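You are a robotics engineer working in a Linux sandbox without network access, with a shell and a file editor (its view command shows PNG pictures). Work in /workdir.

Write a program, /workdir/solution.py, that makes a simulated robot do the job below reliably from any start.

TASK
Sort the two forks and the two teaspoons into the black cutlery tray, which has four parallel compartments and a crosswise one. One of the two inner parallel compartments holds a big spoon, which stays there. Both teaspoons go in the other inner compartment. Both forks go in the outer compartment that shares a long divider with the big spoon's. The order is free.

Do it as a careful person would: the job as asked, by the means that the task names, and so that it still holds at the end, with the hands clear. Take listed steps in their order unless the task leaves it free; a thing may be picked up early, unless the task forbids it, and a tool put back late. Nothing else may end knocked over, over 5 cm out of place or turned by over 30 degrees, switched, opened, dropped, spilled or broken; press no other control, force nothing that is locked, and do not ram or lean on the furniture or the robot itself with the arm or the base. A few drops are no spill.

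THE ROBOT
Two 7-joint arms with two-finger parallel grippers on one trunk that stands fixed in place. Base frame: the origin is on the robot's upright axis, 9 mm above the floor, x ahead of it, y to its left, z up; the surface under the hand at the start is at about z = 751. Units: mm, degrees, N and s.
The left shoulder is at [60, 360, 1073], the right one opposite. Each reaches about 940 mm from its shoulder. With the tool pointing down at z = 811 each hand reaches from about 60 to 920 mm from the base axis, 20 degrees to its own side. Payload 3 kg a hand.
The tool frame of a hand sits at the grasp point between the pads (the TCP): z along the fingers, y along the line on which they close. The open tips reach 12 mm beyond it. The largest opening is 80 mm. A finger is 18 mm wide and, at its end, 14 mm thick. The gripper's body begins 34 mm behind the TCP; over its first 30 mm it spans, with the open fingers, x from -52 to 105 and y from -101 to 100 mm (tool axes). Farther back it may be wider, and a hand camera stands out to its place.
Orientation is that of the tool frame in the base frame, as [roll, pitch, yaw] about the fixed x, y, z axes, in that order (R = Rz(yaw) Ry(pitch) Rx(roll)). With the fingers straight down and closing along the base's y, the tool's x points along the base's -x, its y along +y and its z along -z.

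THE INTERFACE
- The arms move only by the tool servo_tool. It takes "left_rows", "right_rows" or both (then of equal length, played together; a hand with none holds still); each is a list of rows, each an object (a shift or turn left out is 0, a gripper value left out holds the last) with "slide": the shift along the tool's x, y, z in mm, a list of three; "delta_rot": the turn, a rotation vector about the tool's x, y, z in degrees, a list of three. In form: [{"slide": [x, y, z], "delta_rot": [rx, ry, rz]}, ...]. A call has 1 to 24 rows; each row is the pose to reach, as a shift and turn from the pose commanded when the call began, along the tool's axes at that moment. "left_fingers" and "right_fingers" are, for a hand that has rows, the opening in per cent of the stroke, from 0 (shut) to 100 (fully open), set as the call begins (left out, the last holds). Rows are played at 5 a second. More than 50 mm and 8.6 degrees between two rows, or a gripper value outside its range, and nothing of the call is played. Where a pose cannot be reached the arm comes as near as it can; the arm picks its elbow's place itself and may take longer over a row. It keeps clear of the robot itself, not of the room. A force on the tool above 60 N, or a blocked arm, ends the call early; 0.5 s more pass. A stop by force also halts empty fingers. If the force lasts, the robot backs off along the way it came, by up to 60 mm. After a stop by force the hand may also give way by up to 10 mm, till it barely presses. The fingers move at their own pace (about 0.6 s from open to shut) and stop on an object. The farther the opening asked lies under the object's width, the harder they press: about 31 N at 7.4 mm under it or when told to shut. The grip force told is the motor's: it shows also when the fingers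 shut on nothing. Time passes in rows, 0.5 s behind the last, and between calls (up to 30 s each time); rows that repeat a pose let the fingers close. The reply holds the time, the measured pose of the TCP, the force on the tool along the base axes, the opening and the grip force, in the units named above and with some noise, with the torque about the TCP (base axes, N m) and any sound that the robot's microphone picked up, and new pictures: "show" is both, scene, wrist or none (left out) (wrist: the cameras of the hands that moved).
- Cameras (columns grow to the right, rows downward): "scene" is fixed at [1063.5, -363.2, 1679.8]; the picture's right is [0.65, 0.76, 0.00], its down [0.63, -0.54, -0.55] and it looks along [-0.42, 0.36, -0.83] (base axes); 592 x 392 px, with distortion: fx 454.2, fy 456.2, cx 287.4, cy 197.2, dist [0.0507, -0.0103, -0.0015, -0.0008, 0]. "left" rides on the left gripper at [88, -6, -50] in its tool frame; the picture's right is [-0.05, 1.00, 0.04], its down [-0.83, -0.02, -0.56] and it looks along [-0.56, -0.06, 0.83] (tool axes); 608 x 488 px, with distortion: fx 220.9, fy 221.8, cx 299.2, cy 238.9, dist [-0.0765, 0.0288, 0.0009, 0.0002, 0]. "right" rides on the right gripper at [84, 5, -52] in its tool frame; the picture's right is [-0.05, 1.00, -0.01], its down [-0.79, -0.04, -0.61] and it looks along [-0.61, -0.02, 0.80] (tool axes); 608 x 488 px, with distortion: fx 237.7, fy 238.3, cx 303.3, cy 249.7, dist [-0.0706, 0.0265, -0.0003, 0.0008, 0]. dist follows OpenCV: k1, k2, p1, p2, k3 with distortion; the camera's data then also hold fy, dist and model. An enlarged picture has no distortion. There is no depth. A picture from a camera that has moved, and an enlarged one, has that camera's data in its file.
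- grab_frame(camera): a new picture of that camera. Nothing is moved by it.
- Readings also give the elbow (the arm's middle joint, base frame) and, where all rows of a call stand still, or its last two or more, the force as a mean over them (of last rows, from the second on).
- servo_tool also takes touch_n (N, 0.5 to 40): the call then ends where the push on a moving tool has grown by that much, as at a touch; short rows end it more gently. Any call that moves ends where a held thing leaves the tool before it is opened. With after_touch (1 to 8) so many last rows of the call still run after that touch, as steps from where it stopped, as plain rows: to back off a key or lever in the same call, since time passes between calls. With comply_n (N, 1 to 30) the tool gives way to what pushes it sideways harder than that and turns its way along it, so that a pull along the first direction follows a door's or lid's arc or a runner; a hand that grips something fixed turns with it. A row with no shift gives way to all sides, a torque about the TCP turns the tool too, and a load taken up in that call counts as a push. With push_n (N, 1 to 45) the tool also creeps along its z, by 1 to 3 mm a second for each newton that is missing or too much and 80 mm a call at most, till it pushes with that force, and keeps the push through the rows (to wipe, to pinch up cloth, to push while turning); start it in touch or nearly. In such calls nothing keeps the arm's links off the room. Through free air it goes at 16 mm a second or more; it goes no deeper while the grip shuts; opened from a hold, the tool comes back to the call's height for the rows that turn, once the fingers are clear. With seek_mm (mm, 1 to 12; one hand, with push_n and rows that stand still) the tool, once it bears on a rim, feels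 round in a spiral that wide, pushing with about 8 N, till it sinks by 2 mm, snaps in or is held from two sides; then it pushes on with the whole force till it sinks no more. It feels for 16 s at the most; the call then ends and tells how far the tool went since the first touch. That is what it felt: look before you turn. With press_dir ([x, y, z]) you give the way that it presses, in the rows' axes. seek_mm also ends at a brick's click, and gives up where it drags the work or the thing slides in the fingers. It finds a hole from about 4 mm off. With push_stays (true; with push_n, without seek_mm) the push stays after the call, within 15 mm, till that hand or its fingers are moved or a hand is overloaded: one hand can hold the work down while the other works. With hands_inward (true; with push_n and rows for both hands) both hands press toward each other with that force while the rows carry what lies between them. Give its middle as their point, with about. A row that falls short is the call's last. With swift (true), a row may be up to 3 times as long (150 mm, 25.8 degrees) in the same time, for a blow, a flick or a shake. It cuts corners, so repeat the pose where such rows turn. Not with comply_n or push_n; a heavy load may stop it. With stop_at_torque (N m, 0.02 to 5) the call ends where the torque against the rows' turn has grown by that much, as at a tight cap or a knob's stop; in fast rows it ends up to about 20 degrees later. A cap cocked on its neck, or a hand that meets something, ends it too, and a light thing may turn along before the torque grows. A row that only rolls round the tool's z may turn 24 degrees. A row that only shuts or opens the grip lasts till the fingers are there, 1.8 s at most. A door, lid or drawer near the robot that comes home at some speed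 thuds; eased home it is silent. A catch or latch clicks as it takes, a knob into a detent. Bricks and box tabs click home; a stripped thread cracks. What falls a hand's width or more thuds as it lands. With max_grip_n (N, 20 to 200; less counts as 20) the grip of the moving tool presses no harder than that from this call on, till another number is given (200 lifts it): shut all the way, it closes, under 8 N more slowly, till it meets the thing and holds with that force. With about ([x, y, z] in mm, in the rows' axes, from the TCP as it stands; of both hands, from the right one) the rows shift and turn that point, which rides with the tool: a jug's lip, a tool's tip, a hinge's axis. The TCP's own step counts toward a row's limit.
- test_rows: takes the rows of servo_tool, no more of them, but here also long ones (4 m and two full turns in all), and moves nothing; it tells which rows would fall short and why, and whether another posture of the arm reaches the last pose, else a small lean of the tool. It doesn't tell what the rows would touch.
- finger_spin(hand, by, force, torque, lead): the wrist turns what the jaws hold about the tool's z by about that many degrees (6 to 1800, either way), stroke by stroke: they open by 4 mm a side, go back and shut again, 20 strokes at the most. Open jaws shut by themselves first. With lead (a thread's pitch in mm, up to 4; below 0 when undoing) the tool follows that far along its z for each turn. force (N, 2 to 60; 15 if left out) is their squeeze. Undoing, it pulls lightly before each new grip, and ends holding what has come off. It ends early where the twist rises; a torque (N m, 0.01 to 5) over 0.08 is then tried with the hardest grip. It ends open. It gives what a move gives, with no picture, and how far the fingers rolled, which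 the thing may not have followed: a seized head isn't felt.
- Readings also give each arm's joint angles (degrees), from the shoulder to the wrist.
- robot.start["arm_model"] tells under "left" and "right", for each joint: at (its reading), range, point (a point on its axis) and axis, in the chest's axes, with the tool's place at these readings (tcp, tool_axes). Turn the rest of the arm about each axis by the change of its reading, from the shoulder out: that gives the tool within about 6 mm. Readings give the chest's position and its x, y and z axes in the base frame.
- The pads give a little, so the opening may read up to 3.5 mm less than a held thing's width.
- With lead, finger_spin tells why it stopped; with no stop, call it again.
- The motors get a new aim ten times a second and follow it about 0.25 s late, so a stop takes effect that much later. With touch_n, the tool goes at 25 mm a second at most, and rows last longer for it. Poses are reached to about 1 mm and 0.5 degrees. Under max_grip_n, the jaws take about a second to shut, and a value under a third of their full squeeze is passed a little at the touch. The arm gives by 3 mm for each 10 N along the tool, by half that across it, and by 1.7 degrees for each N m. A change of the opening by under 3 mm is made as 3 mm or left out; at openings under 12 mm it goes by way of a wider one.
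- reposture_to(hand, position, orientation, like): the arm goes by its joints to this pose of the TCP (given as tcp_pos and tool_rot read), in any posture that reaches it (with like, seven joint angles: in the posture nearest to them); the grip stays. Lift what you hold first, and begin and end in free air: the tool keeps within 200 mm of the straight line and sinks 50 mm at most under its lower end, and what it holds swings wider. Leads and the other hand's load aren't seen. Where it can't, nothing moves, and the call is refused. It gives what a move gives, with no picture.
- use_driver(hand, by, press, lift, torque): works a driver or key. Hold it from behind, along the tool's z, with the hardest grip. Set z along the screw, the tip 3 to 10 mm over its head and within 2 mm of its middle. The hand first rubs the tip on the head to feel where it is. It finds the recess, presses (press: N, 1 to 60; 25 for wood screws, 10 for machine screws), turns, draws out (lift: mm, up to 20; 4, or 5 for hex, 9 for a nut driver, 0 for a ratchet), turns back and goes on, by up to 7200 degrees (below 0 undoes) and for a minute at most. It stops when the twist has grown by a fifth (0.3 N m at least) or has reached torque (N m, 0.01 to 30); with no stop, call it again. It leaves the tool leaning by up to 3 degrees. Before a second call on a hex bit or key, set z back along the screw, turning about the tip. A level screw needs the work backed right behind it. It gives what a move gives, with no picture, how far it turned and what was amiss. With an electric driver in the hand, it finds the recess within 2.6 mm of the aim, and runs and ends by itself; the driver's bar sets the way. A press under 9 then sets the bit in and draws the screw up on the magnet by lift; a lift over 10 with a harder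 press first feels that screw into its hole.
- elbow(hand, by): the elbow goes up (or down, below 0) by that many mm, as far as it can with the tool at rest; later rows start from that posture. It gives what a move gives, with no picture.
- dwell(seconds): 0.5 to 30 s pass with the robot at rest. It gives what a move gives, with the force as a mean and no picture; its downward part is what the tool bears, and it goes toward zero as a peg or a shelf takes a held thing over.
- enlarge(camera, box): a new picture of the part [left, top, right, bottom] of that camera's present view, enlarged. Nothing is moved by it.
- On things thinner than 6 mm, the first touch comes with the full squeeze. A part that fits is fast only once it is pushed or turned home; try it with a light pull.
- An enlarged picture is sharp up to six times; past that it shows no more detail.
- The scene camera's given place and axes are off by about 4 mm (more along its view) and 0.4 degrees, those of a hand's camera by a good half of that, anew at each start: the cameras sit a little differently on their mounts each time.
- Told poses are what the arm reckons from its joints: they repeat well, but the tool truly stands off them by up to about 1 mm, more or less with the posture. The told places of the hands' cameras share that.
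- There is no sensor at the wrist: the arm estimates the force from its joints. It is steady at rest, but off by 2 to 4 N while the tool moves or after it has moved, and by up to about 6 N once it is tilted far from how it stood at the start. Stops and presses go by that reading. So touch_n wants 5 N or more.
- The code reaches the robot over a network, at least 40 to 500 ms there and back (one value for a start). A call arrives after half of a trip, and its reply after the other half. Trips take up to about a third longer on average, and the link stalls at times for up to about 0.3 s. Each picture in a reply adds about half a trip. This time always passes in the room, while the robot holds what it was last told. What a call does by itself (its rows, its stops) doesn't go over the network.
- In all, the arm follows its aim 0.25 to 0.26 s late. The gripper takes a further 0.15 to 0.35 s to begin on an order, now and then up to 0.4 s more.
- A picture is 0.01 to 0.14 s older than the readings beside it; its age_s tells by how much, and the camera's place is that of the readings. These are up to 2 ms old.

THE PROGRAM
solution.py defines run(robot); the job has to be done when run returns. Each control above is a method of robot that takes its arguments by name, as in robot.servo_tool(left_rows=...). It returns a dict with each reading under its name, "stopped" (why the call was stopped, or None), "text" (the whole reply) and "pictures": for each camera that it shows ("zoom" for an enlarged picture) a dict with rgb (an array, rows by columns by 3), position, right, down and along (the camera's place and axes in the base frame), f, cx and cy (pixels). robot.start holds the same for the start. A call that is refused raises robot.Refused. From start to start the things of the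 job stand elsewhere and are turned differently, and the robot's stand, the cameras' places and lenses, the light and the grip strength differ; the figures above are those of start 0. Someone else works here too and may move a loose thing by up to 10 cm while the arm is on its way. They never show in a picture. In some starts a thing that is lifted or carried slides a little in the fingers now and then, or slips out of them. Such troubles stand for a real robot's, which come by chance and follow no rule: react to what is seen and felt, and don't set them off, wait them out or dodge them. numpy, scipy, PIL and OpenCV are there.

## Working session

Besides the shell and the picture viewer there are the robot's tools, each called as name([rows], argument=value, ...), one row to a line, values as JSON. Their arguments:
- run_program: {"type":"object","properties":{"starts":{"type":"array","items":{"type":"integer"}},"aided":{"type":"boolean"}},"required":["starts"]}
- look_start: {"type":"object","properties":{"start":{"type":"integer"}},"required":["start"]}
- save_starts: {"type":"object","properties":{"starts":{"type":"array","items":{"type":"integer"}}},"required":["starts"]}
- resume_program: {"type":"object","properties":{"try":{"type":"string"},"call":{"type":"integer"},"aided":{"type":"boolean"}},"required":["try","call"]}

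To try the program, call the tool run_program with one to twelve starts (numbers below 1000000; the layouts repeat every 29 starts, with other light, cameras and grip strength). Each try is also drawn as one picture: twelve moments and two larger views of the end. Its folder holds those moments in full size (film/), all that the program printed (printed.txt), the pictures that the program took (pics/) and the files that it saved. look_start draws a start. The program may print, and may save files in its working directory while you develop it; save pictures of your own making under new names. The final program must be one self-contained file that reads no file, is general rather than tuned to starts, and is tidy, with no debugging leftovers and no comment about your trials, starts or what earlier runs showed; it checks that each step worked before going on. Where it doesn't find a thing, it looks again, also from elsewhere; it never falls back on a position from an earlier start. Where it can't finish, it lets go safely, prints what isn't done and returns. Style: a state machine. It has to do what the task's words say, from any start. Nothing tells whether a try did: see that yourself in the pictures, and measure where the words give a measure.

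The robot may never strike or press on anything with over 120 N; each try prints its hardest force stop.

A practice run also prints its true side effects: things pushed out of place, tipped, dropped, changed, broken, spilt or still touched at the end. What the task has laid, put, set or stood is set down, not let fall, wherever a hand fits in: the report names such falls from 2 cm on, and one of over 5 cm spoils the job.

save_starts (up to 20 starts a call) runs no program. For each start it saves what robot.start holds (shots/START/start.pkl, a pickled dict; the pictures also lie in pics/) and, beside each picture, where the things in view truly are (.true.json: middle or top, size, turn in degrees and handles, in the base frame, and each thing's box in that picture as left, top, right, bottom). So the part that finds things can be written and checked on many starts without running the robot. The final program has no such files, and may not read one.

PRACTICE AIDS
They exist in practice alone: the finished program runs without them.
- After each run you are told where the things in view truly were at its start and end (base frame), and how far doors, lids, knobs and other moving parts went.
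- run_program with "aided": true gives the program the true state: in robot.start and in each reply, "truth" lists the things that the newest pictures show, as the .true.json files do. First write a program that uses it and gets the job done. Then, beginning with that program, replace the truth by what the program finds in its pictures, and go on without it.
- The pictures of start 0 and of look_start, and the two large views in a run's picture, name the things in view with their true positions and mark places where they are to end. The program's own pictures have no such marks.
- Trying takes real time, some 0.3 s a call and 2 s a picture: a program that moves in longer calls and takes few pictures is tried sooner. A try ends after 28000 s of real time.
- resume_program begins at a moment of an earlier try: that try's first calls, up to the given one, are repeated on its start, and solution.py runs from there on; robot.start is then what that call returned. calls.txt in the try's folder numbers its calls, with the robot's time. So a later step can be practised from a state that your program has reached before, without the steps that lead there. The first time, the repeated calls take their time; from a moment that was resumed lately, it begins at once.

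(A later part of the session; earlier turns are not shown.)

run_program(starts=[121,94,95,96,97,100,103,104], aided=true)

```text
start 121: the program ran to its end; ended at 342 s after 145 calls; force stops 0; side effects: none; picture: runs/025_start121/film.png
truly, at the start (base frame, mm): fork middle [619.0, 386.0, 767.0], turned -152.0 degrees; cutlery tray top [553.0, 92.0, 761.0], turned -7.0 degrees; fork middle [534.0, 612.0, 767.0], turned 108.0 degrees; teaspoon middle [656.0, -184.0, 764.0], turned 24.0 degrees; cutlery tray top [691.0, 75.0, 761.0], turned -7.0 degrees; teaspoon middle [636.0, -459.0, 764.0], turned -100.0 degrees; spoon middle [622.0, 84.0, 770.0], turned 83.0 degrees; cutlery tray middle [660.0, 111.0, 783.0], turned -7.0 degrees; red caviar jar lid middle [800.0, -192.0, 761.0], turned -141.0 degrees; black caviar jar lid middle [823.0, -328.0, 761.0], turned -132.0 degrees; opened jar of red caviar middle [892.0, -180.0, 784.0], turned -142.0 degrees; bowl of chopped crab stick middle [883.0, 397.0, 793.0], turned -63.0 degrees
truly, at the end (base frame, mm): fork middle [554.0, 92.0, 775.0], turned 82.0 degrees; cutlery tray top [554.0, 92.0, 761.0], turned -7.0 degrees; fork middle [553.0, 94.0, 771.0], turned 82.0 degrees; teaspoon middle [693.0, 78.0, 768.0], turned -95.0 degrees; cutlery tray top [692.0, 75.0, 761.0], turned -7.0 degrees; teaspoon middle [689.0, 77.0, 771.0], turned -95.0 degrees; bowl of chopped egg middle [843.0, 547.0, 793.0], turned -109.0 degrees
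ST iagcdT iagcdTT iagcdT iagcdT F

start 94: the program ran to its end; ended at 312 s after 134 calls; force stops 0; side effects: none; picture: runs/025_start94/film.png
truly, at the start (base frame, mm): fork middle [665.0, 531.0, 776.0], turned 51.0 degrees; cutlery tray top [528.0, 87.0, 769.0], turned 6.0 degrees; fork middle [492.0, 544.0, 776.0], turned 103.0 degrees; teaspoon middle [642.0, -154.0, 772.0], turned 167.0 degrees; cutlery tray top [660.0, 101.0, 769.0], turned 6.0 degrees; teaspoon middle [736.0, -323.0, 772.0], turned 21.0 degrees; bowl of chopped crab stick middle [817.0, 450.0, 801.0], turned -42.0 degrees; spoon middle [594.0, 94.0, 778.0], turned 96.0 degrees; cutlery tray middle [623.0, 133.0, 789.0], turned 6.0 degrees
truly, at the end (base frame, mm): fork middle [529.0, 88.0, 783.0], turned 96.0 degrees; cutlery tray top [529.0, 86.0, 769.0], turned 7.0 degrees; fork middle [529.0, 87.0, 780.0], turned 96.0 degrees; teaspoon middle [661.0, 106.0, 776.0], turned -84.0 degrees; cutlery tray top [661.0, 102.0, 769.0], turned 7.0 degrees; teaspoon middle [662.0, 103.0, 782.0], turned 83.0 degrees; bowl of chopped crab stick middle [817.0, 450.0, 801.0], turned -42.0 degrees
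ST iagcdT iagcdT iagcdT iagcdT F

start 95: the program ran to its end; ended at 500 s after 210 calls; force stops 0; side effects: none; picture: runs/025_start95/film.png
truly, at the start (base frame, mm): fork middle [701.0, 321.0, 770.0], turned 1.0 degrees; cutlery tray top [758.0, -23.0, 762.0], turned 98.0 degrees; fork middle [676.0, 458.0, 770.0], turned 153.0 degrees; teaspoon middle [739.0, -184.0, 766.0], turned 17.0 degrees; cutlery tray top [739.0, 117.0, 762.0], turned 98.0 degrees; teaspoon middle [784.0, -432.0, 766.0], turned -121.0 degrees; cutlery tray middle [713.0, 78.0, 782.0], turned 98.0 degrees; black caviar jar lid middle [890.0, -289.0, 763.0], turned -141.0 degrees; spoon middle [749.0, 47.0, 771.0], turned -172.0 degrees; red caviar jar lid middle [906.0, -128.0, 763.0], turned -136.0 degrees
truly, at the end (base frame, mm): fork middle [750.0, -26.0, 774.0], turned 8.0 degrees; cutlery tray top [758.0, -24.0, 762.0], turned 98.0 degrees; fork middle [748.0, -25.0, 778.0], turned 8.0 degrees; teaspoon middle [709.0, 111.0, 769.0], turned 8.0 degrees; cutlery tray top [739.0, 116.0, 762.0], turned 98.0 degrees; teaspoon middle [709.0, 118.0, 771.0], turned 5.0 degrees; bowl of chopped egg middle [864.0, 558.0, 795.0], turned -58.0 degrees
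ST iagc<LOST> iagcdT iagcdT iagc<LOST>T iagcdT ST iagcdT F

start 96: the program ran to its end; ended at 376 s after 151 calls; force stops 0; side effects: none; picture: runs/025_start96/film.png
truly, at the start (base frame, mm): fork middle [777.0, 285.0, 776.0], turned 178.0 degrees; cutlery tray top [718.0, -71.0, 768.0], turned 88.0 degrees; fork middle [647.0, 410.0, 776.0], turned 163.0 degrees; teaspoon middle [604.0, -265.0, 771.0], turned 109.0 degrees; cutlery tray top [723.0, 71.0, 768.0], turned 88.0 degrees; teaspoon middle [709.0, -349.0, 771.0], turned -65.0 degrees; cutlery tray middle [691.0, 36.0, 790.0], turned 88.0 degrees; bowl of chopped crab stick middle [885.0, 382.0, 801.0], turned -84.0 degrees; spoon middle [720.0, 0.0, 777.0], turned 178.0 degrees; bowl of chopped egg middle [838.0, 521.0, 801.0], turned -60.0 degrees; red caviar jar lid middle [830.0, -256.0, 769.0], turned -78.0 degrees
truly, at the end (base frame, mm): fork middle [712.0, -66.0, 784.0], turned -179.0 degrees; cutlery tray top [718.0, -69.0, 768.0], turned 88.0 degrees; fork middle [710.0, -73.0, 780.0], turned 178.0 degrees; teaspoon middle [701.0, 80.0, 777.0], turned -179.0 degrees; cutlery tray top [723.0, 72.0, 768.0], turned 88.0 degrees; teaspoon middle [702.0, 74.0, 775.0], turned 178.0 degrees; bowl of chopped egg middle [838.0, 521.0, 801.0], turned -60.0 degrees
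ST iagcdT iagcdT iagcdT iagc<REFIND_TRAY>cdT F

start 97: the program ran to its end; ended at 330 s after 156 calls; force stops 0; side effects: none; picture: runs/025_start97/film.png
truly, at the start (base frame, mm): fork middle [718.0, 227.0, 770.0], turned 25.0 degrees; cutlery tray top [632.0, 107.0, 764.0], turned -89.0 degrees; fork middle [596.0, 428.0, 770.0], turned 20.0 degrees; teaspoon middle [669.0, -250.0, 766.0], turned -148.0 degrees; cutlery tray top [634.0, -24.0, 764.0], turned -89.0 degrees; teaspoon middle [594.0, -428.0, 766.0], turned -27.0 degrees; red caviar jar lid middle [803.0, -209.0, 764.0], turned -89.0 degrees; black caviar jar lid middle [804.0, -359.0, 764.0], turned -93.0 degrees; spoon middle [633.0, 41.0, 772.0], turned 1.0 degrees; cutlery tray middle [667.0, 9.0, 786.0], turned -89.0 degrees; bowl of chopped egg middle [878.0, 476.0, 796.0], turned -86.0 degrees; bowl of chopped crab stick middle [939.0, 333.0, 796.0], turned -52.0 degrees
truly, at the end (base frame, mm): fork middle [633.0, 107.0, 774.0], turned 1.0 degrees; cutlery tray top [632.0, 106.0, 764.0], turned -89.0 degrees; fork middle [633.0, 108.0, 778.0], turned 2.0 degrees; teaspoon middle [634.0, -27.0, 773.0], turned 2.0 degrees; cutlery tray top [635.0, -25.0, 764.0], turned -89.0 degrees; teaspoon middle [632.0, -20.0, 771.0], turned -2.0 degrees; black caviar jar lid middle [804.0, -359.0, 764.0], turned -93.0 degrees
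ST iagiagcdT iagcdT iagcdT iagcdT F

start 100: the program ran to its end; ended at 364 s after 174 calls; force stops 0; side effects: none; picture: runs/025_start100/film.png
truly, at the start (base frame, mm): fork middle [678.0, 284.0, 764.0], turned -2.0 degrees; cutlery tray top [823.0, 34.0, 757.0], turned 179.0 degrees; fork middle [616.0, 404.0, 764.0], turned 136.0 degrees; teaspoon middle [640.0, -297.0, 760.0], turned 108.0 degrees; cutlery tray top [681.0, 35.0, 757.0], turned 179.0 degrees; teaspoon middle [705.0, -412.0, 760.0], turned -169.0 degrees; red caviar jar lid middle [833.0, -233.0, 757.0], turned -85.0 degrees; cutlery tray middle [716.0, 4.0, 779.0], turned 179.0 degrees; black caviar jar lid middle [853.0, -374.0, 757.0], turned -96.0 degrees; spoon middle [752.0, 34.0, 766.0], turned -91.0 degrees
truly, at the end (base frame, mm): fork middle [829.0, 52.0, 768.0], turned -90.0 degrees; cutlery tray top [823.0, 34.0, 757.0], turned 179.0 degrees; fork middle [833.0, 48.0, 778.0], turned 82.0 degrees; teaspoon middle [679.0, 33.0, 764.0], turned -91.0 degrees; cutlery tray top [681.0, 35.0, 757.0], turned 179.0 degrees; teaspoon middle [685.0, 32.0, 766.0], turned -93.0 degrees
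ST iagcdT iagcdT iagc<LOST> iagc<LOST> iagc<REFIND_TRAY>cdT iagcdT F

start 103: the program ran to its end; ended at 491 s after 205 calls; force stops 0; side effects: none; picture: runs/025_start103/film.png
truly, at the start (base frame, mm): fork middle [573.0, 263.0, 779.0], turned 29.0 degrees; cutlery tray top [707.0, -98.0, 772.0], turned 95.0 degrees; fork middle [599.0, 513.0, 779.0], turned -50.0 degrees; teaspoon middle [573.0, -317.0, 775.0], turned 89.0 degrees; cutlery tray top [696.0, 46.0, 772.0], turned 95.0 degrees; teaspoon middle [773.0, -340.0, 775.0], turned -96.0 degrees; spoon middle [702.0, -26.0, 781.0], turned -175.0 degrees; cutlery tray middle [667.0, 7.0, 795.0], turned 95.0 degrees; red caviar jar lid middle [838.0, -192.0, 772.0], turned -55.0 degrees
truly, at the end (base frame, mm): fork middle [707.0, -101.0, 787.0], turned -175.0 degrees; cutlery tray top [707.0, -98.0, 772.0], turned 95.0 degrees; fork middle [705.0, -100.0, 783.0], turned -175.0 degrees; teaspoon middle [698.0, 46.0, 779.0], turned -178.0 degrees; cutlery tray top [696.0, 46.0, 772.0], turned 95.0 degrees; teaspoon middle [696.0, 52.0, 781.0], turned -175.0 degrees; bowl of chopped egg middle [835.0, 527.0, 804.0], turned -87.0 degrees
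ST iagcdT iagcdT iagcdT i ST i iagc<LOST> iagcdT F

start 104: the program ran to its end; ended at 1234 s after 494 calls; force stops 0; side effects: none; picture: runs/025_start104/film.png
truly, at the start (base frame, mm): fork middle [711.0, 302.0, 765.0], turned 99.0 degrees; cutlery tray top [604.0, -35.0, 759.0], turned -4.0 degrees; fork middle [588.0, 470.0, 765.0], turned -158.0 degrees; teaspoon middle [586.0, -286.0, 762.0], turned -113.0 degrees; cutlery tray top [741.0, -45.0, 759.0], turned -4.0 degrees; teaspoon middle [717.0, -457.0, 762.0], turned 131.0 degrees; spoon middle [672.0, -40.0, 768.0], turned 86.0 degrees; cutlery tray middle [709.0, -11.0, 782.0], turned -4.0 degrees; bowl of chopped crab stick middle [831.0, 333.0, 792.0], turned -48.0 degrees; red caviar jar lid middle [835.0, -255.0, 760.0], turned -60.0 degrees; black caviar jar lid middle [808.0, -350.0, 760.0], turned -63.0 degrees
truly, at the end (base frame, mm): fork middle [604.0, -42.0, 776.0], turned 88.0 degrees; cutlery tray top [604.0, -35.0, 759.0], turned -4.0 degrees; fork middle [606.0, -21.0, 770.0], turned 87.0 degrees; teaspoon middle [742.0, -42.0, 767.0], turned -94.0 degrees; cutlery tray top [741.0, -45.0, 759.0], turned -4.0 degrees; teaspoon middle [749.0, -44.0, 768.0], turned -98.0 degrees; bowl of chopped egg middle [832.0, 518.0, 792.0], turned -143.0 degrees; black caviar jar lid middle [808.0, -350.0, 760.0], turned -63.0 degrees; bowl of chopped crab stick middle [831.0, 333.0, 792.0], turned -48.0 degrees
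Not done: 1 fork(s) not laid in the right compartment.
ST iagcdT iagcdT iagcdT iagcd<LOST>T i ST i i i i i ST i i i i i i i i i ST i i i i i i i i ST i i i i i i i i i i i i SF
```

```bash
cd /workdir && ls && wc -l src/*.py && cat dev/build.sh && cat dev/tr.sh && cat src/g_job.py
```

```text
dev
pics
runs
sets
shots
solution.py
src
start0
view
   89 src/a_head.py
  285 src/b_view.py
  223 src/c_tray.py
  293 src/d_piece.py
  278 src/e_arm.py
  259 src/f_plan.py
  482 src/g_job.py
 1909 total
#!/bin/bash
cd /workdir
if [ "$1" = final ]; then cat src/*.py > solution.py; else cat src/*.py dev/wrap.py $1 > solution.py; fi
python -c "import ast;ast.parse(open('solution.py').read())"
#!/bin/bash
# trace of a run between two call numbers, without the weak finds
awk -v a=$2 -v b=$3 '{buf=buf $0 "\n"} /^[0-9]/{if($1>=a&&$1<=b)printf "%s",buf; buf=""}' /workdir/runs/$1/trace.txt | sed -E 's/[a-z]{3}\([^)]* q0\.[0-3][0-9]\) //g; s/ \([0-9]+s\)$//; s/ tray [-0-9. ]+ n/ n/' | grep -v "CHOOSE\|found  \|APPROACH\|AIM\|found [0-9.]*s$" | cut -c1-240
# -------------------------------------------------------------------- the job

class State(Enum):
    SURVEY = auto()       # look over the whole table
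    CHECK_TRAY = auto()   # see what lies where in the tray
    CHOOSE = auto()       # pick the next piece to go for
    INSPECT = auto()      # measure it and its surroundings from close by
    PLAN = auto()         # choose the arm, the grasp and the lane
    PUT_OFF = auto()      # it can't be taken now: go on with another
    SLIDE = auto()        # draw a hemmed-in piece into the open
    APPROACH = auto()     # go over the piece and see that it is still there
    GRASP = auto()
    TURN_OVER = auto()    # hand a piece that has fallen on its face to the other hand
    CARRY = auto()
    AIM = auto()          # see that the lane is under the piece
    REFIND_TRAY = auto()  # it isn't: look for the tray, with the piece in the hand
    SET_DOWN = auto()
    LOST = auto()         # the piece has left the fingers
    PUT_BACK = auto()     # the piece can't be set down as it is held
    FINISH = auto()
    END = auto()


# Where a hand looks from (x, and y toward its own side) in the rounds of the search.
SURVEYS = [[(620, 80), (520, 220), (690, 330), (520, 490)],
           [(740, 60), (440, 140), (780, 300), (440, 400), (680, 560), (520, 490)],
           [(520, 30), (800, 180), (600, 280), (770, 480), (560, 640), (520, 490)]]
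PIECES_OF_A_KIND = 2
MOST_SURVEYS = 5
MOST_INSPECTIONS = 45
MOST_MISSES = 6       # in a row, before a piece is put off
MOST_CARRIES = 4      # with one grasp
RELAY_COST = 22.0     # of going by way of the spare lane, to take a new grasp there
OTHER_ARM_COST = 4.0
MOST_DRAG = 35.0      # by which slides inside the tray may take the tray along
ON_EDGE = 55.0        # the roll from which a piece doesn't count as face up
FACE_DOWN = 100.0     # the roll from which it has to be turned over


class Job:
    """The state machine. Each state is a method that gives the next state."""

    def __init__(self, robot):
        readings = dict(robot.start)
        self.arms = [Arm(robot, name, readings) for name in ("right", "left")]
        self.surveys = self.inspections = self.misses = self.carries = 0
        self.tray = self.first_tray = self.big_spoon = None
        self.lanes = {}                          # where each kind belongs
        self.sorted = {FORK: [], TEASPOON: []}   # the pieces that lie there
        self.in_tray = []                        # the pieces last seen in or on the tray
        self.strays = []                         # those of them that are still to be put right
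        self.second_look = False                 # whether the other hand checks what one didn't see there
        self.leads = []                          # what may be pieces on the table
        self.postponed = []                      # pieces to come back to after the next survey
        self.dismissed = []                      # where a close look found nothing
        self.on_table = []                       # where pieces were found on the table
        self.unseated = None                     # a piece that fell into its lane, to be set down there
        self.loose = []                          # the kinds of the pieces let go outside their lanes
        self.fallen = set()                      # kinds of which a piece ever slipped or fell
        self.failures = []                       # poses at which a grasp or a set-down failed
        self.odd_width = np.inf                  # of the last grip, if it didn't suit the handle
        self.piece = self.tops = self.lane = self.hold = self.held_width = None
        self.grasp_plan = self.slide_plan = self.set_down_plan = None

    def step(self, state):
        return getattr(self, state.name.lower())()

    def use(self, arm):
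        """Work with this arm from now on, with the other one out of its way."""
        self.arm = arm
        self.other(arm).park()

    def other(self, arm):
        return self.arms[arm is self.arms[0]]

    def nearest_arm(self, point):
        return min(self.arms, key=lambda arm: apart(arm.shoulder, point))

    def workspace(self, points):
        """Which of the points lie ahead of the robot and within an arm's length."""
        return (points[..., 0] > 380) & np.any([apart(points, arm.shoulder) < 930 for arm in self.arms], 0)

    def missing(self, kind):
        return max(PIECES_OF_A_KIND - len(self.sorted[kind]), 0)

    def tipped(self, piece, angle):
        """Whether a fall has left the piece rolled by more than this angle."""
        return piece.kind in self.fallen and abs(wrapped(piece.roll)) > angle

    def astray(self, piece):
        """Whether this is a fork or teaspoon that doesn't lie properly in its lane.

        What lies in the place of a piece of another kind is that piece, unless one is unaccounted for.
        """
        if piece.kind is BIG_SPOON:
            return False
        places = [other.middle for other in itertools.chain([self.big_spoon], *self.sorted.values())
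                  if other.kind is not piece.kind]
        if piece.kind not in self.loose and apart(places, piece.middle).min() < 30:
            return False
        if self.unseated and apart(piece.middle, self.unseated.middle) < 25:
            return True
        return self.tray.lane_of(piece) != self.lanes[piece.kind] or self.tipped(piece, ON_EDGE)

    def lane_planner(self, arm, lane):
        mates = [piece for piece in self.in_tray if self.tray.lane_of(piece) == lane]
        return LanePlanner(arm, self.tray, lane, mates[0].yaw if mates else None)

    # Finding things.

    def survey(self):
        if self.surveys == MOST_SURVEYS:
            return State.FINISH
        views = []
        for arm in self.arms:
            self.use(arm)
            shots = []
            for x, y in SURVEYS[self.surveys % len(SURVEYS)]:
                arm.travel(arm.in_reach(Pose(x, arm.side * y, 320, 0, 0, 15), 15), STROKE)
                shots.append(arm.shot())
            arm.calibrate(shots)
            views += [arm.view(shot) for shot in shots]
        threshold = LEAD_SCORE - 0.025 * self.surveys
        self.surveys += 1
        self.tray = find_tray(views, self.tray if self.lanes else None) or self.tray
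        if self.tray is None:
            return State.SURVEY
        self.leads = find_on_table(views, self.tray, self.workspace, threshold) + self.postponed
        self.postponed, self.dismissed = [], []
        quarters = self.tray.to_table(self.tray.border(75, 0)[:, 0])
        self.leads += [replace(lying(kind), yaw=self.tray.yaw).shifted(quarter)
                       for kind in self.sorted if kind in self.loose for quarter in quarters]
        return State.CHECK_TRAY

    def look_at_tray(self, opening):
        """Find the tray anew from above. Gives close views of it, or None if it doesn't show."""
        tray = self.tray
        for turn in (0, 90):
            wide, close = self.arm.look_twice(tray.middle, 370, tray.yaw + turn, tray.wall_tops(), opening)
            found = find_tray(wide + close, tray)
            if found and apart(found.middle, tray.middle) < 15:
                self.tray = found
                return close
            self.tray = tray = found or tray
        return None

    def check_tray(self):
        self.use(self.arm)
        views = self.look_at_tray(STROKE)
        if views is None:
            return State.SURVEY
        pieces = find_anyhow(views, self.tray, lambda points: self.tray.covers(points, 20), self.in_tray)
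        self.big_spoon = next((piece for piece in pieces if piece.kind is BIG_SPOON
                               and self.tray.lane_of(piece) in (1, 2)), self.big_spoon)
        unseen = {kind for kind in self.sorted if self.sorted[kind]} - {piece.kind for piece in pieces}
        self.second_look = bool(unseen or self.big_spoon is None) and not self.second_look
        if self.second_look:
            self.arm = self.other(self.arm)
            return State.CHECK_TRAY
        if self.big_spoon is None:
            return State.SURVEY
        if not self.lanes:
            lane = self.tray.lane_of(self.big_spoon)
            self.lanes = {TEASPOON: 3 - lane, FORK: 0 if lane == 1 else 3}
            self.first_tray = self.tray
        self.in_tray = [piece for piece in pieces if piece.kind is not BIG_SPOON] + [self.big_spoon]
        for kind in self.sorted:
            self.recount(kind, [piece for piece in pieces if piece.kind is kind])
        self.strays = [piece for piece in pieces if self.astray(piece)]
        self.leads = [lead for lead in self.leads
                      if lead.kind in self.loose or not self.tray.covers(lead.middle)]
        return State.CHOOSE

    def recount(self, kind, seen):
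        """Bring the count of a kind's sorted pieces into line with those seen in the tray.

        One piece may hide another that it lies on, so seeing fewer proves nothing.
        """
        home = [piece for piece in seen if self.tray.lane_of(piece) == self.lanes[kind]]
        if len(home) > len(self.sorted[kind]) and (kind in self.loose or not self.sorted[kind]):
            if kind in self.loose:
                self.loose.remove(kind)
                self.unseated = max(home, key=lambda piece: sum(
                    np.linalg.norm(piece.spine() - mate.spine()) for mate in self.sorted[kind]))
            self.sorted[kind] = home
        elif self.sorted[kind] and not seen:
            self.sorted[kind].pop()
            self.loose.append(kind)

    def choose(self):
        if self.strays:
            self.piece = self.strays.pop(0)
        elif not any(map(self.missing, self.sorted)):
            return State.FINISH
        elif not self.leads:
            return State.SURVEY
        else:
            self.piece = max(self.leads, key=lambda lead: lead.score + bool(self.missing(lead.kind))
                             + 0.15 * (self.nearest_arm(lead.middle) is self.arm))
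            self.leads.remove(self.piece)
        return State.INSPECT

    def inspect(self):
        if self.inspections == MOST_INSPECTIONS:
            return State.FINISH
        self.inspections += 1
        lead = self.piece
        self.use(self.nearest_arm(lead.middle))
        yaw = lead.yaw + 10 * (self.surveys - 1)
        wide, close = self.arm.look_twice(lead.middle, 280, yaw, lead.middle + 155 * SPOKES)
        nearby = find_on_table(wide, self.tray, lambda points: (apart(points, lead.middle) < 260)
                               & self.workspace(points), LEAD_SCORE)
        piece = self.measure(lead, close)
        if piece is None:
            self.in_tray = [other for other in self.in_tray if other is not lead]
            self.dismissed.append(lead.middle)
            known = self.dismissed + [other.middle for other in self.leads]
            self.leads += [other for other in nearby if apart(other.middle, lead.middle) < 160
                           and apart(known, other.middle).min() > 25]
            return State.CHOOSE
        self.piece = piece
        if not self.tray.covers(piece.middle, 40):
            self.on_table.append(piece.middle)
        elif (tray := self.tray.adjusted(close)).support(close) > TRAY_SUPPORT:
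            self.tray = tray
        self.leads = [other for other in self.leads if apart(other.middle, piece.middle) > 30]
        others = [other for other in nearby if apart(other.middle, piece.middle) > 25]
        others += [other for other in self.in_tray
                   if other.kind is not piece.kind or apart(other.middle, piece.middle) > 25]
        self.tops = np.vstack([self.tray.wall_tops(), *round_tops(find_rims(wide, piece.middle)),
                               *(other.outline() for other in others)])
        return State.PLAN if self.misses < MOST_MISSES else State.PUT_OFF

    def measure(self, lead, views):
        """The piece to be sorted that close views show at about the lead's place, or None."""
        def within(radius):
            return lambda points: apart(points, lead.middle) < radius

        def flat():
            for piece in find_on_table(views, self.tray, within(60), SURE_SCORE):
                fit = piece.flattened(views)
                if fit.score > max(piece.score - 0.06, SURE_SCORE):
                    yield fit

        def anyhow():
            for piece in find_anyhow(views, self.tray, within(100), self.in_tray):
                if within(100)(piece.middle) and self.astray(piece):
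                    yield piece

        searches = (anyhow(), flat()) if self.loose else (flat(), anyhow())
        return next(itertools.chain(*searches), None)

    # Taking a piece.

    def plan(self):
        piece, home = self.piece, self.lanes[self.piece.kind]
        spare = 3 - self.lanes[FORK]
        lanes = [(home, 0.0)]
        if self.tray.lane_of(piece) != spare:
            onward = [self.lane_planner(arm, home).best(piece, Hold(0, 16, 0, 1)) for arm in self.arms]
            lanes += [(spare, RELAY_COST + min((plan.cost for plan in onward if plan), default=np.inf))]
        best, bound = None, np.inf
        arms = sorted(self.arms, key=lambda arm: arm is not self.arm)
        for (lane, extra), arm in itertools.product(lanes, arms):
            extra += OTHER_ARM_COST * (arm is not self.arm)
            planner = self.lane_planner(self.other(arm) if self.tipped(piece, FACE_DOWN) else arm, lane)
            grasp = plan_grasp(arm, planner, piece, self.tops, self.failures, bound - extra)
            if grasp:
                best, bound = (arm, lane, grasp), grasp.cost + extra
        if bound > LAST_RESORT or self.misses == MOST_MISSES // 2:
            self.slide_plan = self.useful_slide()
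            if self.slide_plan:
                return State.SLIDE
        if best is None:
            return State.PUT_OFF
        arm, self.lane, self.grasp_plan = best
        self.use(arm)
        return State.APPROACH

    def useful_slide(self):
        """Where to press on the piece and how far to draw it, or None."""
        shift = way_into_the_open(self.arm, self.piece, self.tray, self.tops, self.on_table)
        inside = self.tray.covers(self.piece.middle, -Tray.RIM)
        drag = apart(self.tray.middle + shift, self.first_tray.middle) if inside else 0.0
        if np.linalg.norm(shift) <= OFF_CENTRE or drag > MOST_DRAG:
            return None
        press = plan_slide(self.arm, self.piece, self.tops, shift)
        return press and (press, shift)

    def put_off(self):
        self.postponed.append(self.piece)
        self.misses, self.unseated = 0, None
        return State.CHOOSE

    def slide(self):
        arm, (pose, shift) = self.arm, self.slide_plan
        self.misses += 1
        if arm.travel(replace(pose, z=CLEAR_HEIGHT), 0) and arm.move(pose.raised(12), 5, touch_n=8):
            arm.move(pose.raised(-10), 1.2, touch_n=6)
            if arm.move(arm.pose.shifted(shift), 4, push_n=7, press_dir=(-UP @ pose.turn).tolist()):
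                self.piece = self.piece.shifted(shift)
        return State.CHECK_TRAY if self.tray.covers(self.piece.middle) else State.INSPECT

    def approach(self):
        arm, plan = self.arm, self.grasp_plan
        if not arm.travel(replace(plan.pose, z=CLEAR_HEIGHT + max(self.piece.z, 0)), plan.opening):
            self.failures.append(plan.pose)
            return State.INSPECT
        view = arm.view(arm.shot(), self.piece.z)
        seen = self.piece.fitted([view], (2, 2, 0.5, 1, 0, 0, 0), partly=True)
        return State.GRASP if seen.score > LEAD_SCORE else self.missed()

    def grasp(self):
        arm, plan, piece = self.arm, self.grasp_plan, self.piece
        if not self.lower_fingers(plan):
            arm.draw_out()
            return self.missed()
        arm.grip(0)
        self.hold, self.held_width = Hold.between(arm.pose, piece), arm.width
        if not self.grip_suits():
            arm.grip(max(plan.opening, arm.width + LET_GO))
            arm.draw_out()
            return self.missed()
        if piece.kind in self.loose:
            self.loose.remove(piece.kind)
        elif self.tray.covers(piece.middle) and self.sorted[piece.kind]:
            self.sorted[piece.kind].pop()
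        self.misses, self.carries, self.unseated = 0, 0, None
        return State.TURN_OVER if self.tipped(piece, FACE_DOWN) else State.CARRY

    def missed(self):
        self.misses += 1
        self.failures.append(self.grasp_plan.pose)
        return State.INSPECT

    def lower_fingers(self, plan):
        """Bring the open fingers down around the handle. Tells whether they got there."""
        arm = self.arm
        if not arm.move(plan.pose.raised(5), 5, touch_n=8):
            return False
        if arm.move(plan.pose.raised(-9 if plan.by_feel else 0), 1, touch_n=6):
            return not plan.by_feel
        surprise = arm.pose.z + GROUND_GAP - plan.pose.z
        if not -5.5 < surprise < 4.5:
            return False
        if plan.by_feel and plan.cost < LAST_RESORT and not self.tray.covers(plan.pose.place):
            arm.table_felt = np.clip(arm.table_felt + surprise, arm.table_seen - 3, arm.table_seen + 3)
        return arm.move(arm.pose.raised(GROUND_GAP), 1)

    def grip_suits(self):
        """Whether the fingers stopped at the handle's width, or twice running at the same other one."""
        width, expected = self.arm.width, self.hold.width(self.piece)
        least = expected * abs(np.cos(np.radians(self.piece.roll))) - 2.5
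        likely = least < width < expected + 3 or abs(width - self.odd_width) < 2
        suits = self.arm.holding and width < 15 and likely
        self.odd_width = np.inf if suits else width
        return suits

    # Putting it away.

    @property
    def carry_height(self):
        droop = abs(np.sin(np.radians(self.piece.slope))) * (self.piece.length / 2 + abs(self.hold.along))
        return CARRY_HEIGHT + self.hold.above + droop

    def turn_over(self):
        giver, taker = self.arm, self.other(self.arm)
        hold = self.hold.taken_over(self.piece)
        plan = self.lane_planner(taker, self.lane).best(self.piece, hold)
        if plan is None:
            return State.PUT_BACK
        offer, take = plan_handover(giver, self.piece, self.hold)

        def point_down(arm):
            return arm.move(replace(offer, heading=45 * arm.side, pitch=0), 30)

        if giver.rise(offer.z) and point_down(giver) and giver.move(offer) and giver.holding:
            if taker.travel(take.backed(70), 30) and taker.move(take, 4, touch_n=8):
                taker.grip(0)
                if taker.holding:
                    self.arm, self.hold = taker, hold
                    self.piece = replace(self.piece, slope=0, roll=0)
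                    self.grasp_plan = replace(self.grasp_plan, pose=plan.pose)
            free = self.other(self.arm)
            free.grip(30)
            free.move(free.pose.backed(70), 15)
            free.park()
        if not self.arm.holding:
            return State.LOST
        point_down(self.arm)
        return State.CARRY if self.arm is taker else State.PUT_BACK

    def carry(self):
        arm = self.arm
        self.carries += 1
        plan = self.lane_planner(arm, self.lane).best(self.piece, self.hold, self.failures)
        if plan is None or self.carries > MOST_CARRIES:
            return State.PUT_BACK
        self.set_down_plan = plan
        arrived = (arm.rise(self.carry_height) and arm.holding
                   and arm.move(replace(plan.pose, z=self.carry_height), 30))
        if not arm.holding:
            return State.LOST
        if not arrived:
            self.failures.append(plan.pose)
            return State.CARRY
        return State.AIM if self.carries == 1 else State.SET_DOWN

    def aim(self):
        views = [self.arm.view(self.arm.shot(), self.tray.height)]
        seen, place = self.tray.adjusted(views), self.set_down_plan.pose.place
        along, across, _ = abs(seen.to_tray(place) - self.tray.to_tray(place))
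        return State.SET_DOWN if seen.support(views) > 0.5 and along < 8 and across < 3 else State.REFIND_TRAY

    def refind_tray(self):
        self.arm.rise(self.carry_height)
        found = self.look_at_tray(None)
        if not self.arm.holding:
            return State.LOST
        return State.CARRY if found else State.PUT_BACK

    def set_down(self):
        arm, plan, kind = self.arm, self.set_down_plan, self.piece.kind
        bottom = replace(plan.pose, z=max(plan.pose.z - 3, plan.lowest))
        slow_from = max(plan.pose.z + 16, bottom.z + 3)
        if arm.move(replace(bottom, z=slow_from), 4, touch_n=7):
            arm.move(bottom, 1.2, touch_n=6)
        if not arm.holding:
            return State.LOST
        if arm.pose.z > slow_from + 3:
            self.failures.append(plan.pose)
            return State.REFIND_TRAY
        if arm.width < self.held_width - 2:  # it has rolled in the fingers, and may come to lie face down
            self.fallen.add(kind)
        arm.grip(max(arm.width + LET_GO, self.tray.snug_opening))
        arm.draw_out()
        if self.lane == self.lanes[kind]:
            self.sorted[kind].append(plan.piece)
        else:
            self.loose.append(kind)
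        return State.CHECK_TRAY

    def lost(self):
        pose = self.arm.pose
        yaw = pose.heading - 90 * (1 + self.hold.sense)
        x, y, _ = pose.place - self.hold.along * direction(yaw)
        self.leads.append(replace(self.piece, x=x, y=y, z=0, yaw=yaw, score=2.0))
        self.loose.append(self.piece.kind)
        self.fallen.add(self.piece.kind)
        return State.CHECK_TRAY if self.tray.covers((x, y, 0), 20) else State.CHOOSE

    def put_back(self):
        arm, plan = self.arm, self.grasp_plan
        if apart(arm.pose.place, plan.pose.place) > 3:
            arm.rise(self.carry_height)
            arm.move(replace(plan.pose, z=self.carry_height), 30)
        arm.move(replace(arm.pose, z=plan.pose.z), 3, touch_n=7)
        if not arm.holding:
            return State.LOST
        arm.grip(max(plan.opening, arm.width + LET_GO))
        arm.draw_out()
        self.loose.append(self.piece.kind)
        self.leads.append(self.piece)
        self.failures.append(plan.pose)
        return State.CHECK_TRAY

    def finish(self):
        for arm in self.arms:
            arm.park()
        for kind in self.sorted:
            strays = [piece for piece in self.in_tray if piece.kind is kind and self.astray(piece)]
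            if left := max(self.missing(kind), len(strays)):
                print(f"Not done: {left} {kind.name}(s) not laid in the right compartment.")
        return State.END


def run(robot):
    job = Job(robot)
    state = State.SURVEY
    while state is not State.END:
        state = job.step(state)
```

```bash
cd /workdir && ls runs | tail -12; ls runs/025_start104; cat runs/025_start104/printed.txt | tail -5; dev/tr.sh 025_start104 0 400 | grep -n "SET_DOWN\|LOST\|CHECK\|SURVEY\|FINISH" | head -60
```

```text
023_start121
023_start122
023_start144
024_start121
025_start100
025_start103
025_start104
025_start121
025_start94
025_start95
025_start96
025_start97
calls.txt
film
film.png
log.pkl
pics
printed.txt
solution.py
trace.txt
Not done: 1 fork(s) not laid in the right compartment.
ST iagcdT iagcdT iagcdT iagcd<LOST>T i ST i i i i i ST i i i i i i i i i ST i i i i i i i i ST i i i i i i i i i i i i SF
8:0 SURVEY l [(755.1, [-0.3, 0.8, 1.5]), (754.0, [2.0, -1.7, -5.3])] n[0, 0]
10:17 CHECK_TRAY l  n[0, 0]
19:41 SET_DOWN r 
22:47 CHECK_TRAY r  n[0, 1]
31:69 SET_DOWN r 
34:75 CHECK_TRAY r  n[0, 2]
43:98 SET_DOWN l 
46:104 CHECK_TRAY l  n[1, 2]
56:125 SET_DOWN l 
57:127 LOST l 
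61:127 CHECK_TRAY l  n[1, 2]
64:142 SURVEY l [(754.7, [-0.2, 0.6, 1.2]), (754.6, [3.0, -2.0, -5.8])] n[1, 2]
66:166 CHECK_TRAY l  n[1, 2]
74:206 SURVEY l [(755.4, [0.2, 0.5, 1.0]), (754.1, [2.5, -1.6, -5.5])] n[1, 2]
76:232 CHECK_TRAY l  n[1, 2]
90:303 SURVEY l [(754.8, [-0.4, 0.9, 1.4]), (754.5, [2.8, -1.6, -5.7])] n[1, 2]
92:321 CHECK_TRAY l  n[1, 2]
106:380 SURVEY l [(755.3, [0.0, 0.5, 1.0]), (753.6, [2.5, -1.7, -5.1])] n[1, 2]
```

```bash
cd /workdir && cat src/d_piece.py
```

```text
# ---------------------------------------------------------------- the cutlery

class Kind:
    """A kind of cutlery: its range of lengths and its shape, in shares of its length.

    A piece's own x runs from its middle toward its head, and its z up from what it lies on.
    Probes are points at which edges of a given direction are looked for. They come in
    groups: five on the outline, and three beside it that should find nothing.
    """

    def __init__(self, name, lengths, profile, shoulders, prone_slope, tines=()):
        """profile lists x, half the width and the height; tines lists their y.

        prone_slope is the slope of a piece that rests face down.
        """
        self.name, self.lengths, self.prone_slope = name, lengths, prone_slope
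        self.profile = np.array(profile).T

        def on_tines(*places):
            return [(x, side * y, self.height(x), -1) for x in places for y in tines for side in (1, -1)]

        tip, widest = self.half_width(0.49), self.half_width(0.3)
        groups = [
            self.sides(-0.47, -0.22, 8),
            self.sides(-0.18, shoulders[0] - 0.05, 8),
            [(x, y, z, 1j * np.sign(c.imag)) for x, y, z, c in self.sides(*shoulders, 6)],
            self.sides(shoulders[1] + 0.03, 0.48, 8) + on_tines(0.29, 0.37, 0.45),
            [(-0.499, y, 0.01, 1) for y in (-0.008, 0, 0.008)]
            + (on_tines(0.487) or [(0.492, y, self.height(0.5), 1) for y in (-0.015, 0, 0.015)]),
            [(x, y, 0.01, -1) for x in np.linspace(-0.64, -0.52, 5) for y in (-0.026, 0.026)],
            [(x, y * tip, self.height(0.5), -1) for x in (0.51, 0.55, 0.59) for y in (-0.9, -0.3, 0.3, 0.9)],
            [(x, y * widest, 0.04, -1) for x in np.linspace(-0.1, 0.06, 5) for y in (-1, 1)],
        ]
        probes = np.array([probe for group in groups for probe in group], np.complex64)
        self.probes, self.directions = probes[:, :3].real, probes[:, 3]
        self.groups = np.repeat(np.eye(len(groups), dtype=np.float32), [len(g) for g in groups], 0)

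    def half_width(self, x):
        return np.interp(x, self.profile[0], self.profile[1])

    def height(self, x):
        return np.interp(x, self.profile[0], self.profile[2])

    def sides(self, start, end, count):
        """Probes on both sides of a stretch of the outline."""
        probes = []
        for x in np.linspace(start, end, count):
            flare = (self.half_width(x + 0.012) - self.half_width(x - 0.012)) / 0.024
            for side in (1, -1):
                normal = complex(-flare, side)
                probes.append((x, side * self.half_width(x), self.height(x), (normal / abs(normal)) ** 2))
        return probes

    def scores(self, poses, views, claimed=None, parts=slice(None)):
        """How well the views show these parts of a piece at each pose (0 to 1).

        Edges on the claimed outline, which belong to other pieces, don't count.
        """
        if len(poses) > 400:
            return np.concatenate([self.scores(half, views, claimed, parts)
                                   for half in np.array_split(poses, 2)])
        points = posed(self.probes, poses)
        field, seen = edges_at(views, points)
        turn = np.exp(2j * np.radians(poses[:, 3:4])).astype(np.complex64)
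        directions = np.where(abs(wrapped(poses[:, 5:6])) < 90, self.directions, self.directions.conj())
        support = (field * np.conj(directions * turn)).real
        for view in views if claimed is not None else ():
            mine, theirs = (np.stack(view.project(p), -1) for p in (points, claimed))
            support[np.linalg.norm(mine[..., None, :] - theirs, axis=-1).min(-1) < 3] = 0
        counts = np.maximum(seen @ self.groups, 0.6 * self.groups.sum(0))
        means = np.maximum(support @ self.groups / counts, 0)
        end, neck, shoulders, head, tips, past_end, past_head, flanks = means.T
        evidence = [end - 0.8 * past_end, neck - 0.5 * flanks, shoulders, head - 0.8 * past_head]
        return np.exp(np.log(np.maximum(evidence, 0) + 0.02)[parts].mean(0)) * (0.85 + 0.3 * tips)


def posed(own, poses):
    """Own points of a piece at each of the poses (x, y, z, yaw, slope, roll, length)."""
    poses = np.asarray(poses, np.float32)
    yaw, slope, roll = np.exp(1j * np.radians(poses[:, 3:6])).T[..., None]
    x, y, z = np.asarray(own, np.float32).T
    section = (y + 1j * (z - ROLL_AXIS)) * roll
    side = (x + 1j * (section.imag + ROLL_AXIS)) * slope
    plan = (side.real + 1j * section.real) * yaw
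    return poses[:, None, :3] + poses[:, None, 6:] * np.stack([plan.real, plan.imag, side.imag], -1)


LEAD_SCORE = 0.3   # from here on, what looks like a piece from afar is worth a closer look
SURE_SCORE = 0.41  # from here on, what looks like a piece from close by is one
ROLL_AXIS = 0.04   # its height in a piece, as a share of the length
LANDMARKS = (-0.4, 0.2)  # a place near the handle's end and one on the head
FREE_LEEWAY = (5, 2, 3, 2, 3, 12, 8)
RESTING_LEEWAY = (4, 1.5, 0.4, 1.5, 0.3, 6, 6)
SPOON_PROFILE = [(-0.5, 0.008, 0.011), (-0.48, 0.027, 0.01), (-0.42, 0.029, 0.007),
                 (-0.29, 0.026, 0.021), (0, 0.016, 0.075), (0.14, 0.012, 0.093),
                 (0.17, 0.02, 0.085), (0.215, 0.068, 0.078), (0.27, 0.096, 0.074),
                 (0.335, 0.104, 0.072), (0.415, 0.088, 0.072), (0.47, 0.055, 0.072),
                 (0.5, 0.014, 0.072)]
FORK_PROFILE = [(-0.5, 0.008, 0.013), (-0.48, 0.026, 0.011), (-0.43, 0.027, 0.008),
                (-0.26, 0.024, 0.019), (0, 0.014, 0.05), (0.07, 0.012, 0.06),
                (0.11, 0.018, 0.06), (0.17, 0.047, 0.047), (0.22, 0.061, 0.028),
                (0.265, 0.061, 0.013), (0.33, 0.061, 0.005), (0.38, 0.06, 0.018),
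                (0.5, 0.058, 0.106)]
FORK = Kind("fork", (174, 218), FORK_PROFILE, (0.115, 0.2), 5.5, tines=(0.018, 0.05))
TEASPOON = Kind("teaspoon", (128, 152), SPOON_PROFILE, (0.18, 0.265), -3.5)
BIG_SPOON = Kind("big spoon", (174, 204), SPOON_PROFILE, (0.18, 0.265), -3.5)


@dataclass(frozen=True)
class Piece:
    """A piece of cutlery. z is that of its ground under its middle; slope lifts its head."""

    kind: Kind
    x: float
    y: float
    z: float
    yaw: float
    slope: float
    roll: float
    length: float
    score: float = 0.0

    @property
    def pose(self):
        return np.array([self.x, self.y, self.z, self.yaw, self.slope, self.roll, self.length])

    @property
    def middle(self):
        return self.pose[:3]

    def points(self, shares, side):
        shares = np.atleast_1d(shares)
        own = np.stack([shares, side * self.kind.half_width(shares), self.kind.height(shares)], -1)
        return posed(own, [self.pose])[0].astype(float)

    def spine(self, shares=tuple(np.linspace(-0.5, 0.5, 21))):
        return self.points(shares, 0)

    def outline(self):
        return np.vstack([self.points(np.linspace(-0.5, 0.5, 80), side) for side in (1, -1)])

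    def shifted(self, by):
        return replace(self, x=self.x + by[0], y=self.y + by[1])

    def in_sight(self, views):
        """Whether the views show both ends of the piece, and what lies beyond them."""
        return edges_at(views, self.spine((-0.56, -0.5, 0.3, 0.5, 0.56)))[1].all()

    def fitted(self, views, leeway, partly=False):
        """The pose near this one that the views support best.

        leeway is how far it may be off: along, across, in z, yaw, slope, roll and length.
        With partly, the parts of it that are out of sight don't count.
        """
        basis = np.diag(np.array(leeway, float))
        basis[:2, :3] = leeway[0] * direction(self.yaw), leeway[1] * direction(self.yaw + 90)
        seen = edges_at(views, posed(self.kind.probes, [self.pose])[0])[1]
        parts = (seen @ self.kind.groups > 0.5 * self.kind.groups.sum(0))[:4]
        if not (partly and parts.any()):
            parts = slice(None)
        random = np.random.default_rng(0)
        mean, spread = np.zeros(7), np.eye(7)
        for _ in range(10):
            steps = np.vstack([np.zeros(7), mean, random.multivariate_normal(mean, spread, 200)])
            poses = self.pose + steps @ basis
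            poses[:, 6] = np.clip(poses[:, 6], *self.kind.lengths)
            scores = self.kind.scores(poses, views, parts=parts)
            order = np.argsort(0.002 * (steps ** 2).sum(1) - scores)
            mean, spread = steps[order[:12]].mean(0), 0.2 * spread + np.cov(steps[order[:16]].T)
        return Piece(self.kind, *poses[order[0]], float(scores[order[0]]))

    def flattened(self, views):
        """The pose near this one that the views support best, lying face up on the table."""
        return replace(self, z=0, slope=0, roll=0).fitted(views, (4, 1, 0.5, 1, 0, 5, 6))

    def ranged(self, view, views, rolls, heights=(np.arange(0.0, 93.0, 4.0),) * 2):
        """Of the poses that look like this one in the view, the one that all views support best.

        These rolls are tried, and these heights of the two landmarks.
        """
        end, head = (view.locate(*view.project(point), height)
                     for point, height in zip(self.spine(LANDMARKS), heights))
        spans, heads = (head - end[:, None]).reshape(-1, 3), np.tile(head, (len(end), 1))
        run, rise = np.diff([LANDMARKS, self.kind.height(LANDMARKS)])[:, 0]
        own_head = [(LANDMARKS[1], 0, self.kind.height(LANDMARKS[1]))]
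        poses = np.zeros((len(rolls), len(spans), 7))
        for batch, roll in zip(poses, np.radians(rolls)):
            yaw = np.arctan2(spans[:, 1], spans[:, 0]) + np.arctan2(rise * np.sin(roll), run)
            slope = np.arctan2(spans[:, 2], apart(spans, 0)) - np.arctan2(rise * np.cos(roll), run)
            batch[:, 3:6] = np.degrees(np.stack(np.broadcast_arrays(yaw, slope, roll), -1))
            batch[:, 6] = np.clip(np.linalg.norm(spans, axis=1) / run, *self.kind.lengths)
            batch[:, :3] = heads - posed(own_head, batch)[:, 0]
        poses = poses.reshape(-1, 7)
        scores = self.kind.scores(poses, views)
        return Piece(self.kind, *poses[scores.argmax()], float(scores.max()))

    def settled(self, views, ground):
        """The likeliest of the poses that look like this one: on either face, raised or not.

        Lying face up and resting on the ground are preferred, and nothing sinks into the ground.
        """
        def merit(piece):
            sunk = max(ground - 2 - piece.spine()[:, 2].min(), 0)
            return piece.score - 0.025 * (abs(wrapped(piece.roll)) > 90) - 0.015 * sunk

        free, resting = [self], []
        for roll, slope in ((0, 0), (180, self.kind.prone_slope)):
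            rolls = roll + np.array([0, 15, -15, 35, -35])
            free.append(self.ranged(views[0], views, rolls).fitted(views, FREE_LEEWAY))
            model = replace(self, slope=slope, roll=roll)
            heights = model.spine(LANDMARKS)[:, 2:] - model.spine()[:, 2].min() + ground + 1
            resting.append(self.ranged(views[0], views, rolls[:3], heights).fitted(views, RESTING_LEEWAY))
        free, resting = max(free, key=merit), max(resting, key=merit)
        return resting if merit(resting) > merit(free) - 0.04 else free


def lying(kind, z=0.0, slope=0.0, roll=0.0):
    """A template for pieces of this kind that lie this way, wherever they are."""
    return Piece(kind, 0, 0, z, 0, slope, roll, np.mean(kind.lengths))


def guess_pieces(view, template, within):
    """The likeliest poses in one view for a piece that lies like the template."""
    column, row, yaw = view.streaks
    middles = view.locate(column, row, template.spine(0.0)[0, 2])
    keep = within(middles) & (np.linalg.norm(middles - view.origin, axis=1) < 1.5 * view.origin[2])
    turns = np.array([-2.5, 0, 2.5, 177.5, 180, 182.5])
    poses = np.tile(template.pose, (keep.sum() * len(turns), 1))
    poses[:, :2] = np.repeat(middles[keep, :2], len(turns), 0)
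    poses[:, 3] = (yaw[keep, None] + turns).ravel()
    scores = template.kind.scores(poses, [view]) if keep.any() else np.zeros(1)
    guesses = []
    while len(guesses) < 5 and scores.max() > 0.17:
        best = poses[scores.argmax()]
        guesses.append(Piece(template.kind, *best, float(scores.max())))
        alike = abs(wrapped(poses[:, 3] - best[3])) < 15
        scores[alike & (apart(poses, best) < 15)] = 0
    return guesses


def same_pose(a, b):
    gaps = np.linalg.norm(a.spine((-0.5, 0.5)) - b.spine((-0.5, 0.5)), axis=1)
    return a.kind is b.kind and a.roll == b.roll and gaps.max() < 6


def find_pieces(views, templates, within, threshold, any_height=False, known=()):
    """The pieces that the views show within a region, the clearest first.

    Known pieces are looked for as well, so that they aren't taken for something else.
    """
    guesses = [guess.ranged(view, views, (0, 40, -40, 180)) if any_height else guess
               for view in views for template in templates
               for guess in guess_pieces(view, template, within)]
    distinct = list(known)
    for guess in sorted(guesses, key=lambda piece: -piece.score):
        if len(distinct) < 40 and not any(same_pose(guess, other) for other in distinct):
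            distinct.append(guess)
    fits = []
    for guess in distinct:
        near = [view for view in views if view.sees(guess.spine()).mean() > 0.6]
        near = sorted(near, key=lambda view: np.linalg.norm(view.origin - guess.middle))[:3]
        if near:
            leeway = FREE_LEEWAY if any_height else (5, 2, 1.5, 2, 0.7, 4, 8)
            fits.append((guess.fitted(near, leeway), near))
    pieces, claimed = [], None
    while fits:
        scores = [fit.kind.scores(fit.pose[None], near, claimed)[0] for fit, near in fits]
        if max(scores) < threshold:
            break
        fit, near = fits.pop(int(np.argmax(scores)))
        claimed = fit.outline() if claimed is None else np.vstack([claimed, fit.outline()])
        if fit.in_sight(near):
            pieces.append(replace(fit, score=float(max(scores))))
    return pieces


def find_on_table(views, tray, within, threshold):
    """The forks and teaspoons that lie flat on the table within a region."""
    return find_pieces(views, [lying(FORK), lying(TEASPOON)],
                       lambda points: within(points) & ~tray.covers(points), threshold)


def find_anyhow(views, tray, within, known):
    """The pieces within a region, be they in the tray, across its walls or leaning on them."""
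    lines = tray.adjusted(views).top_lines()
    templates = [lying(kind, z, slope) for kind in (FORK, TEASPOON)
                 for z, slope in ((Tray.FLOOR, 0), (42, 0), (28, 20), (28, -20))]
    templates += [lying(TEASPOON, 35, 35), lying(TEASPOON, 35, -35), lying(BIG_SPOON, Tray.FLOOR)]
    views = [view.without(lines) for view in views]
    pieces = find_pieces(views, templates, within, SURE_SCORE, any_height=True, known=known)
    return [piece.settled(views, tray.ground(piece.middle)) for piece in pieces]
```

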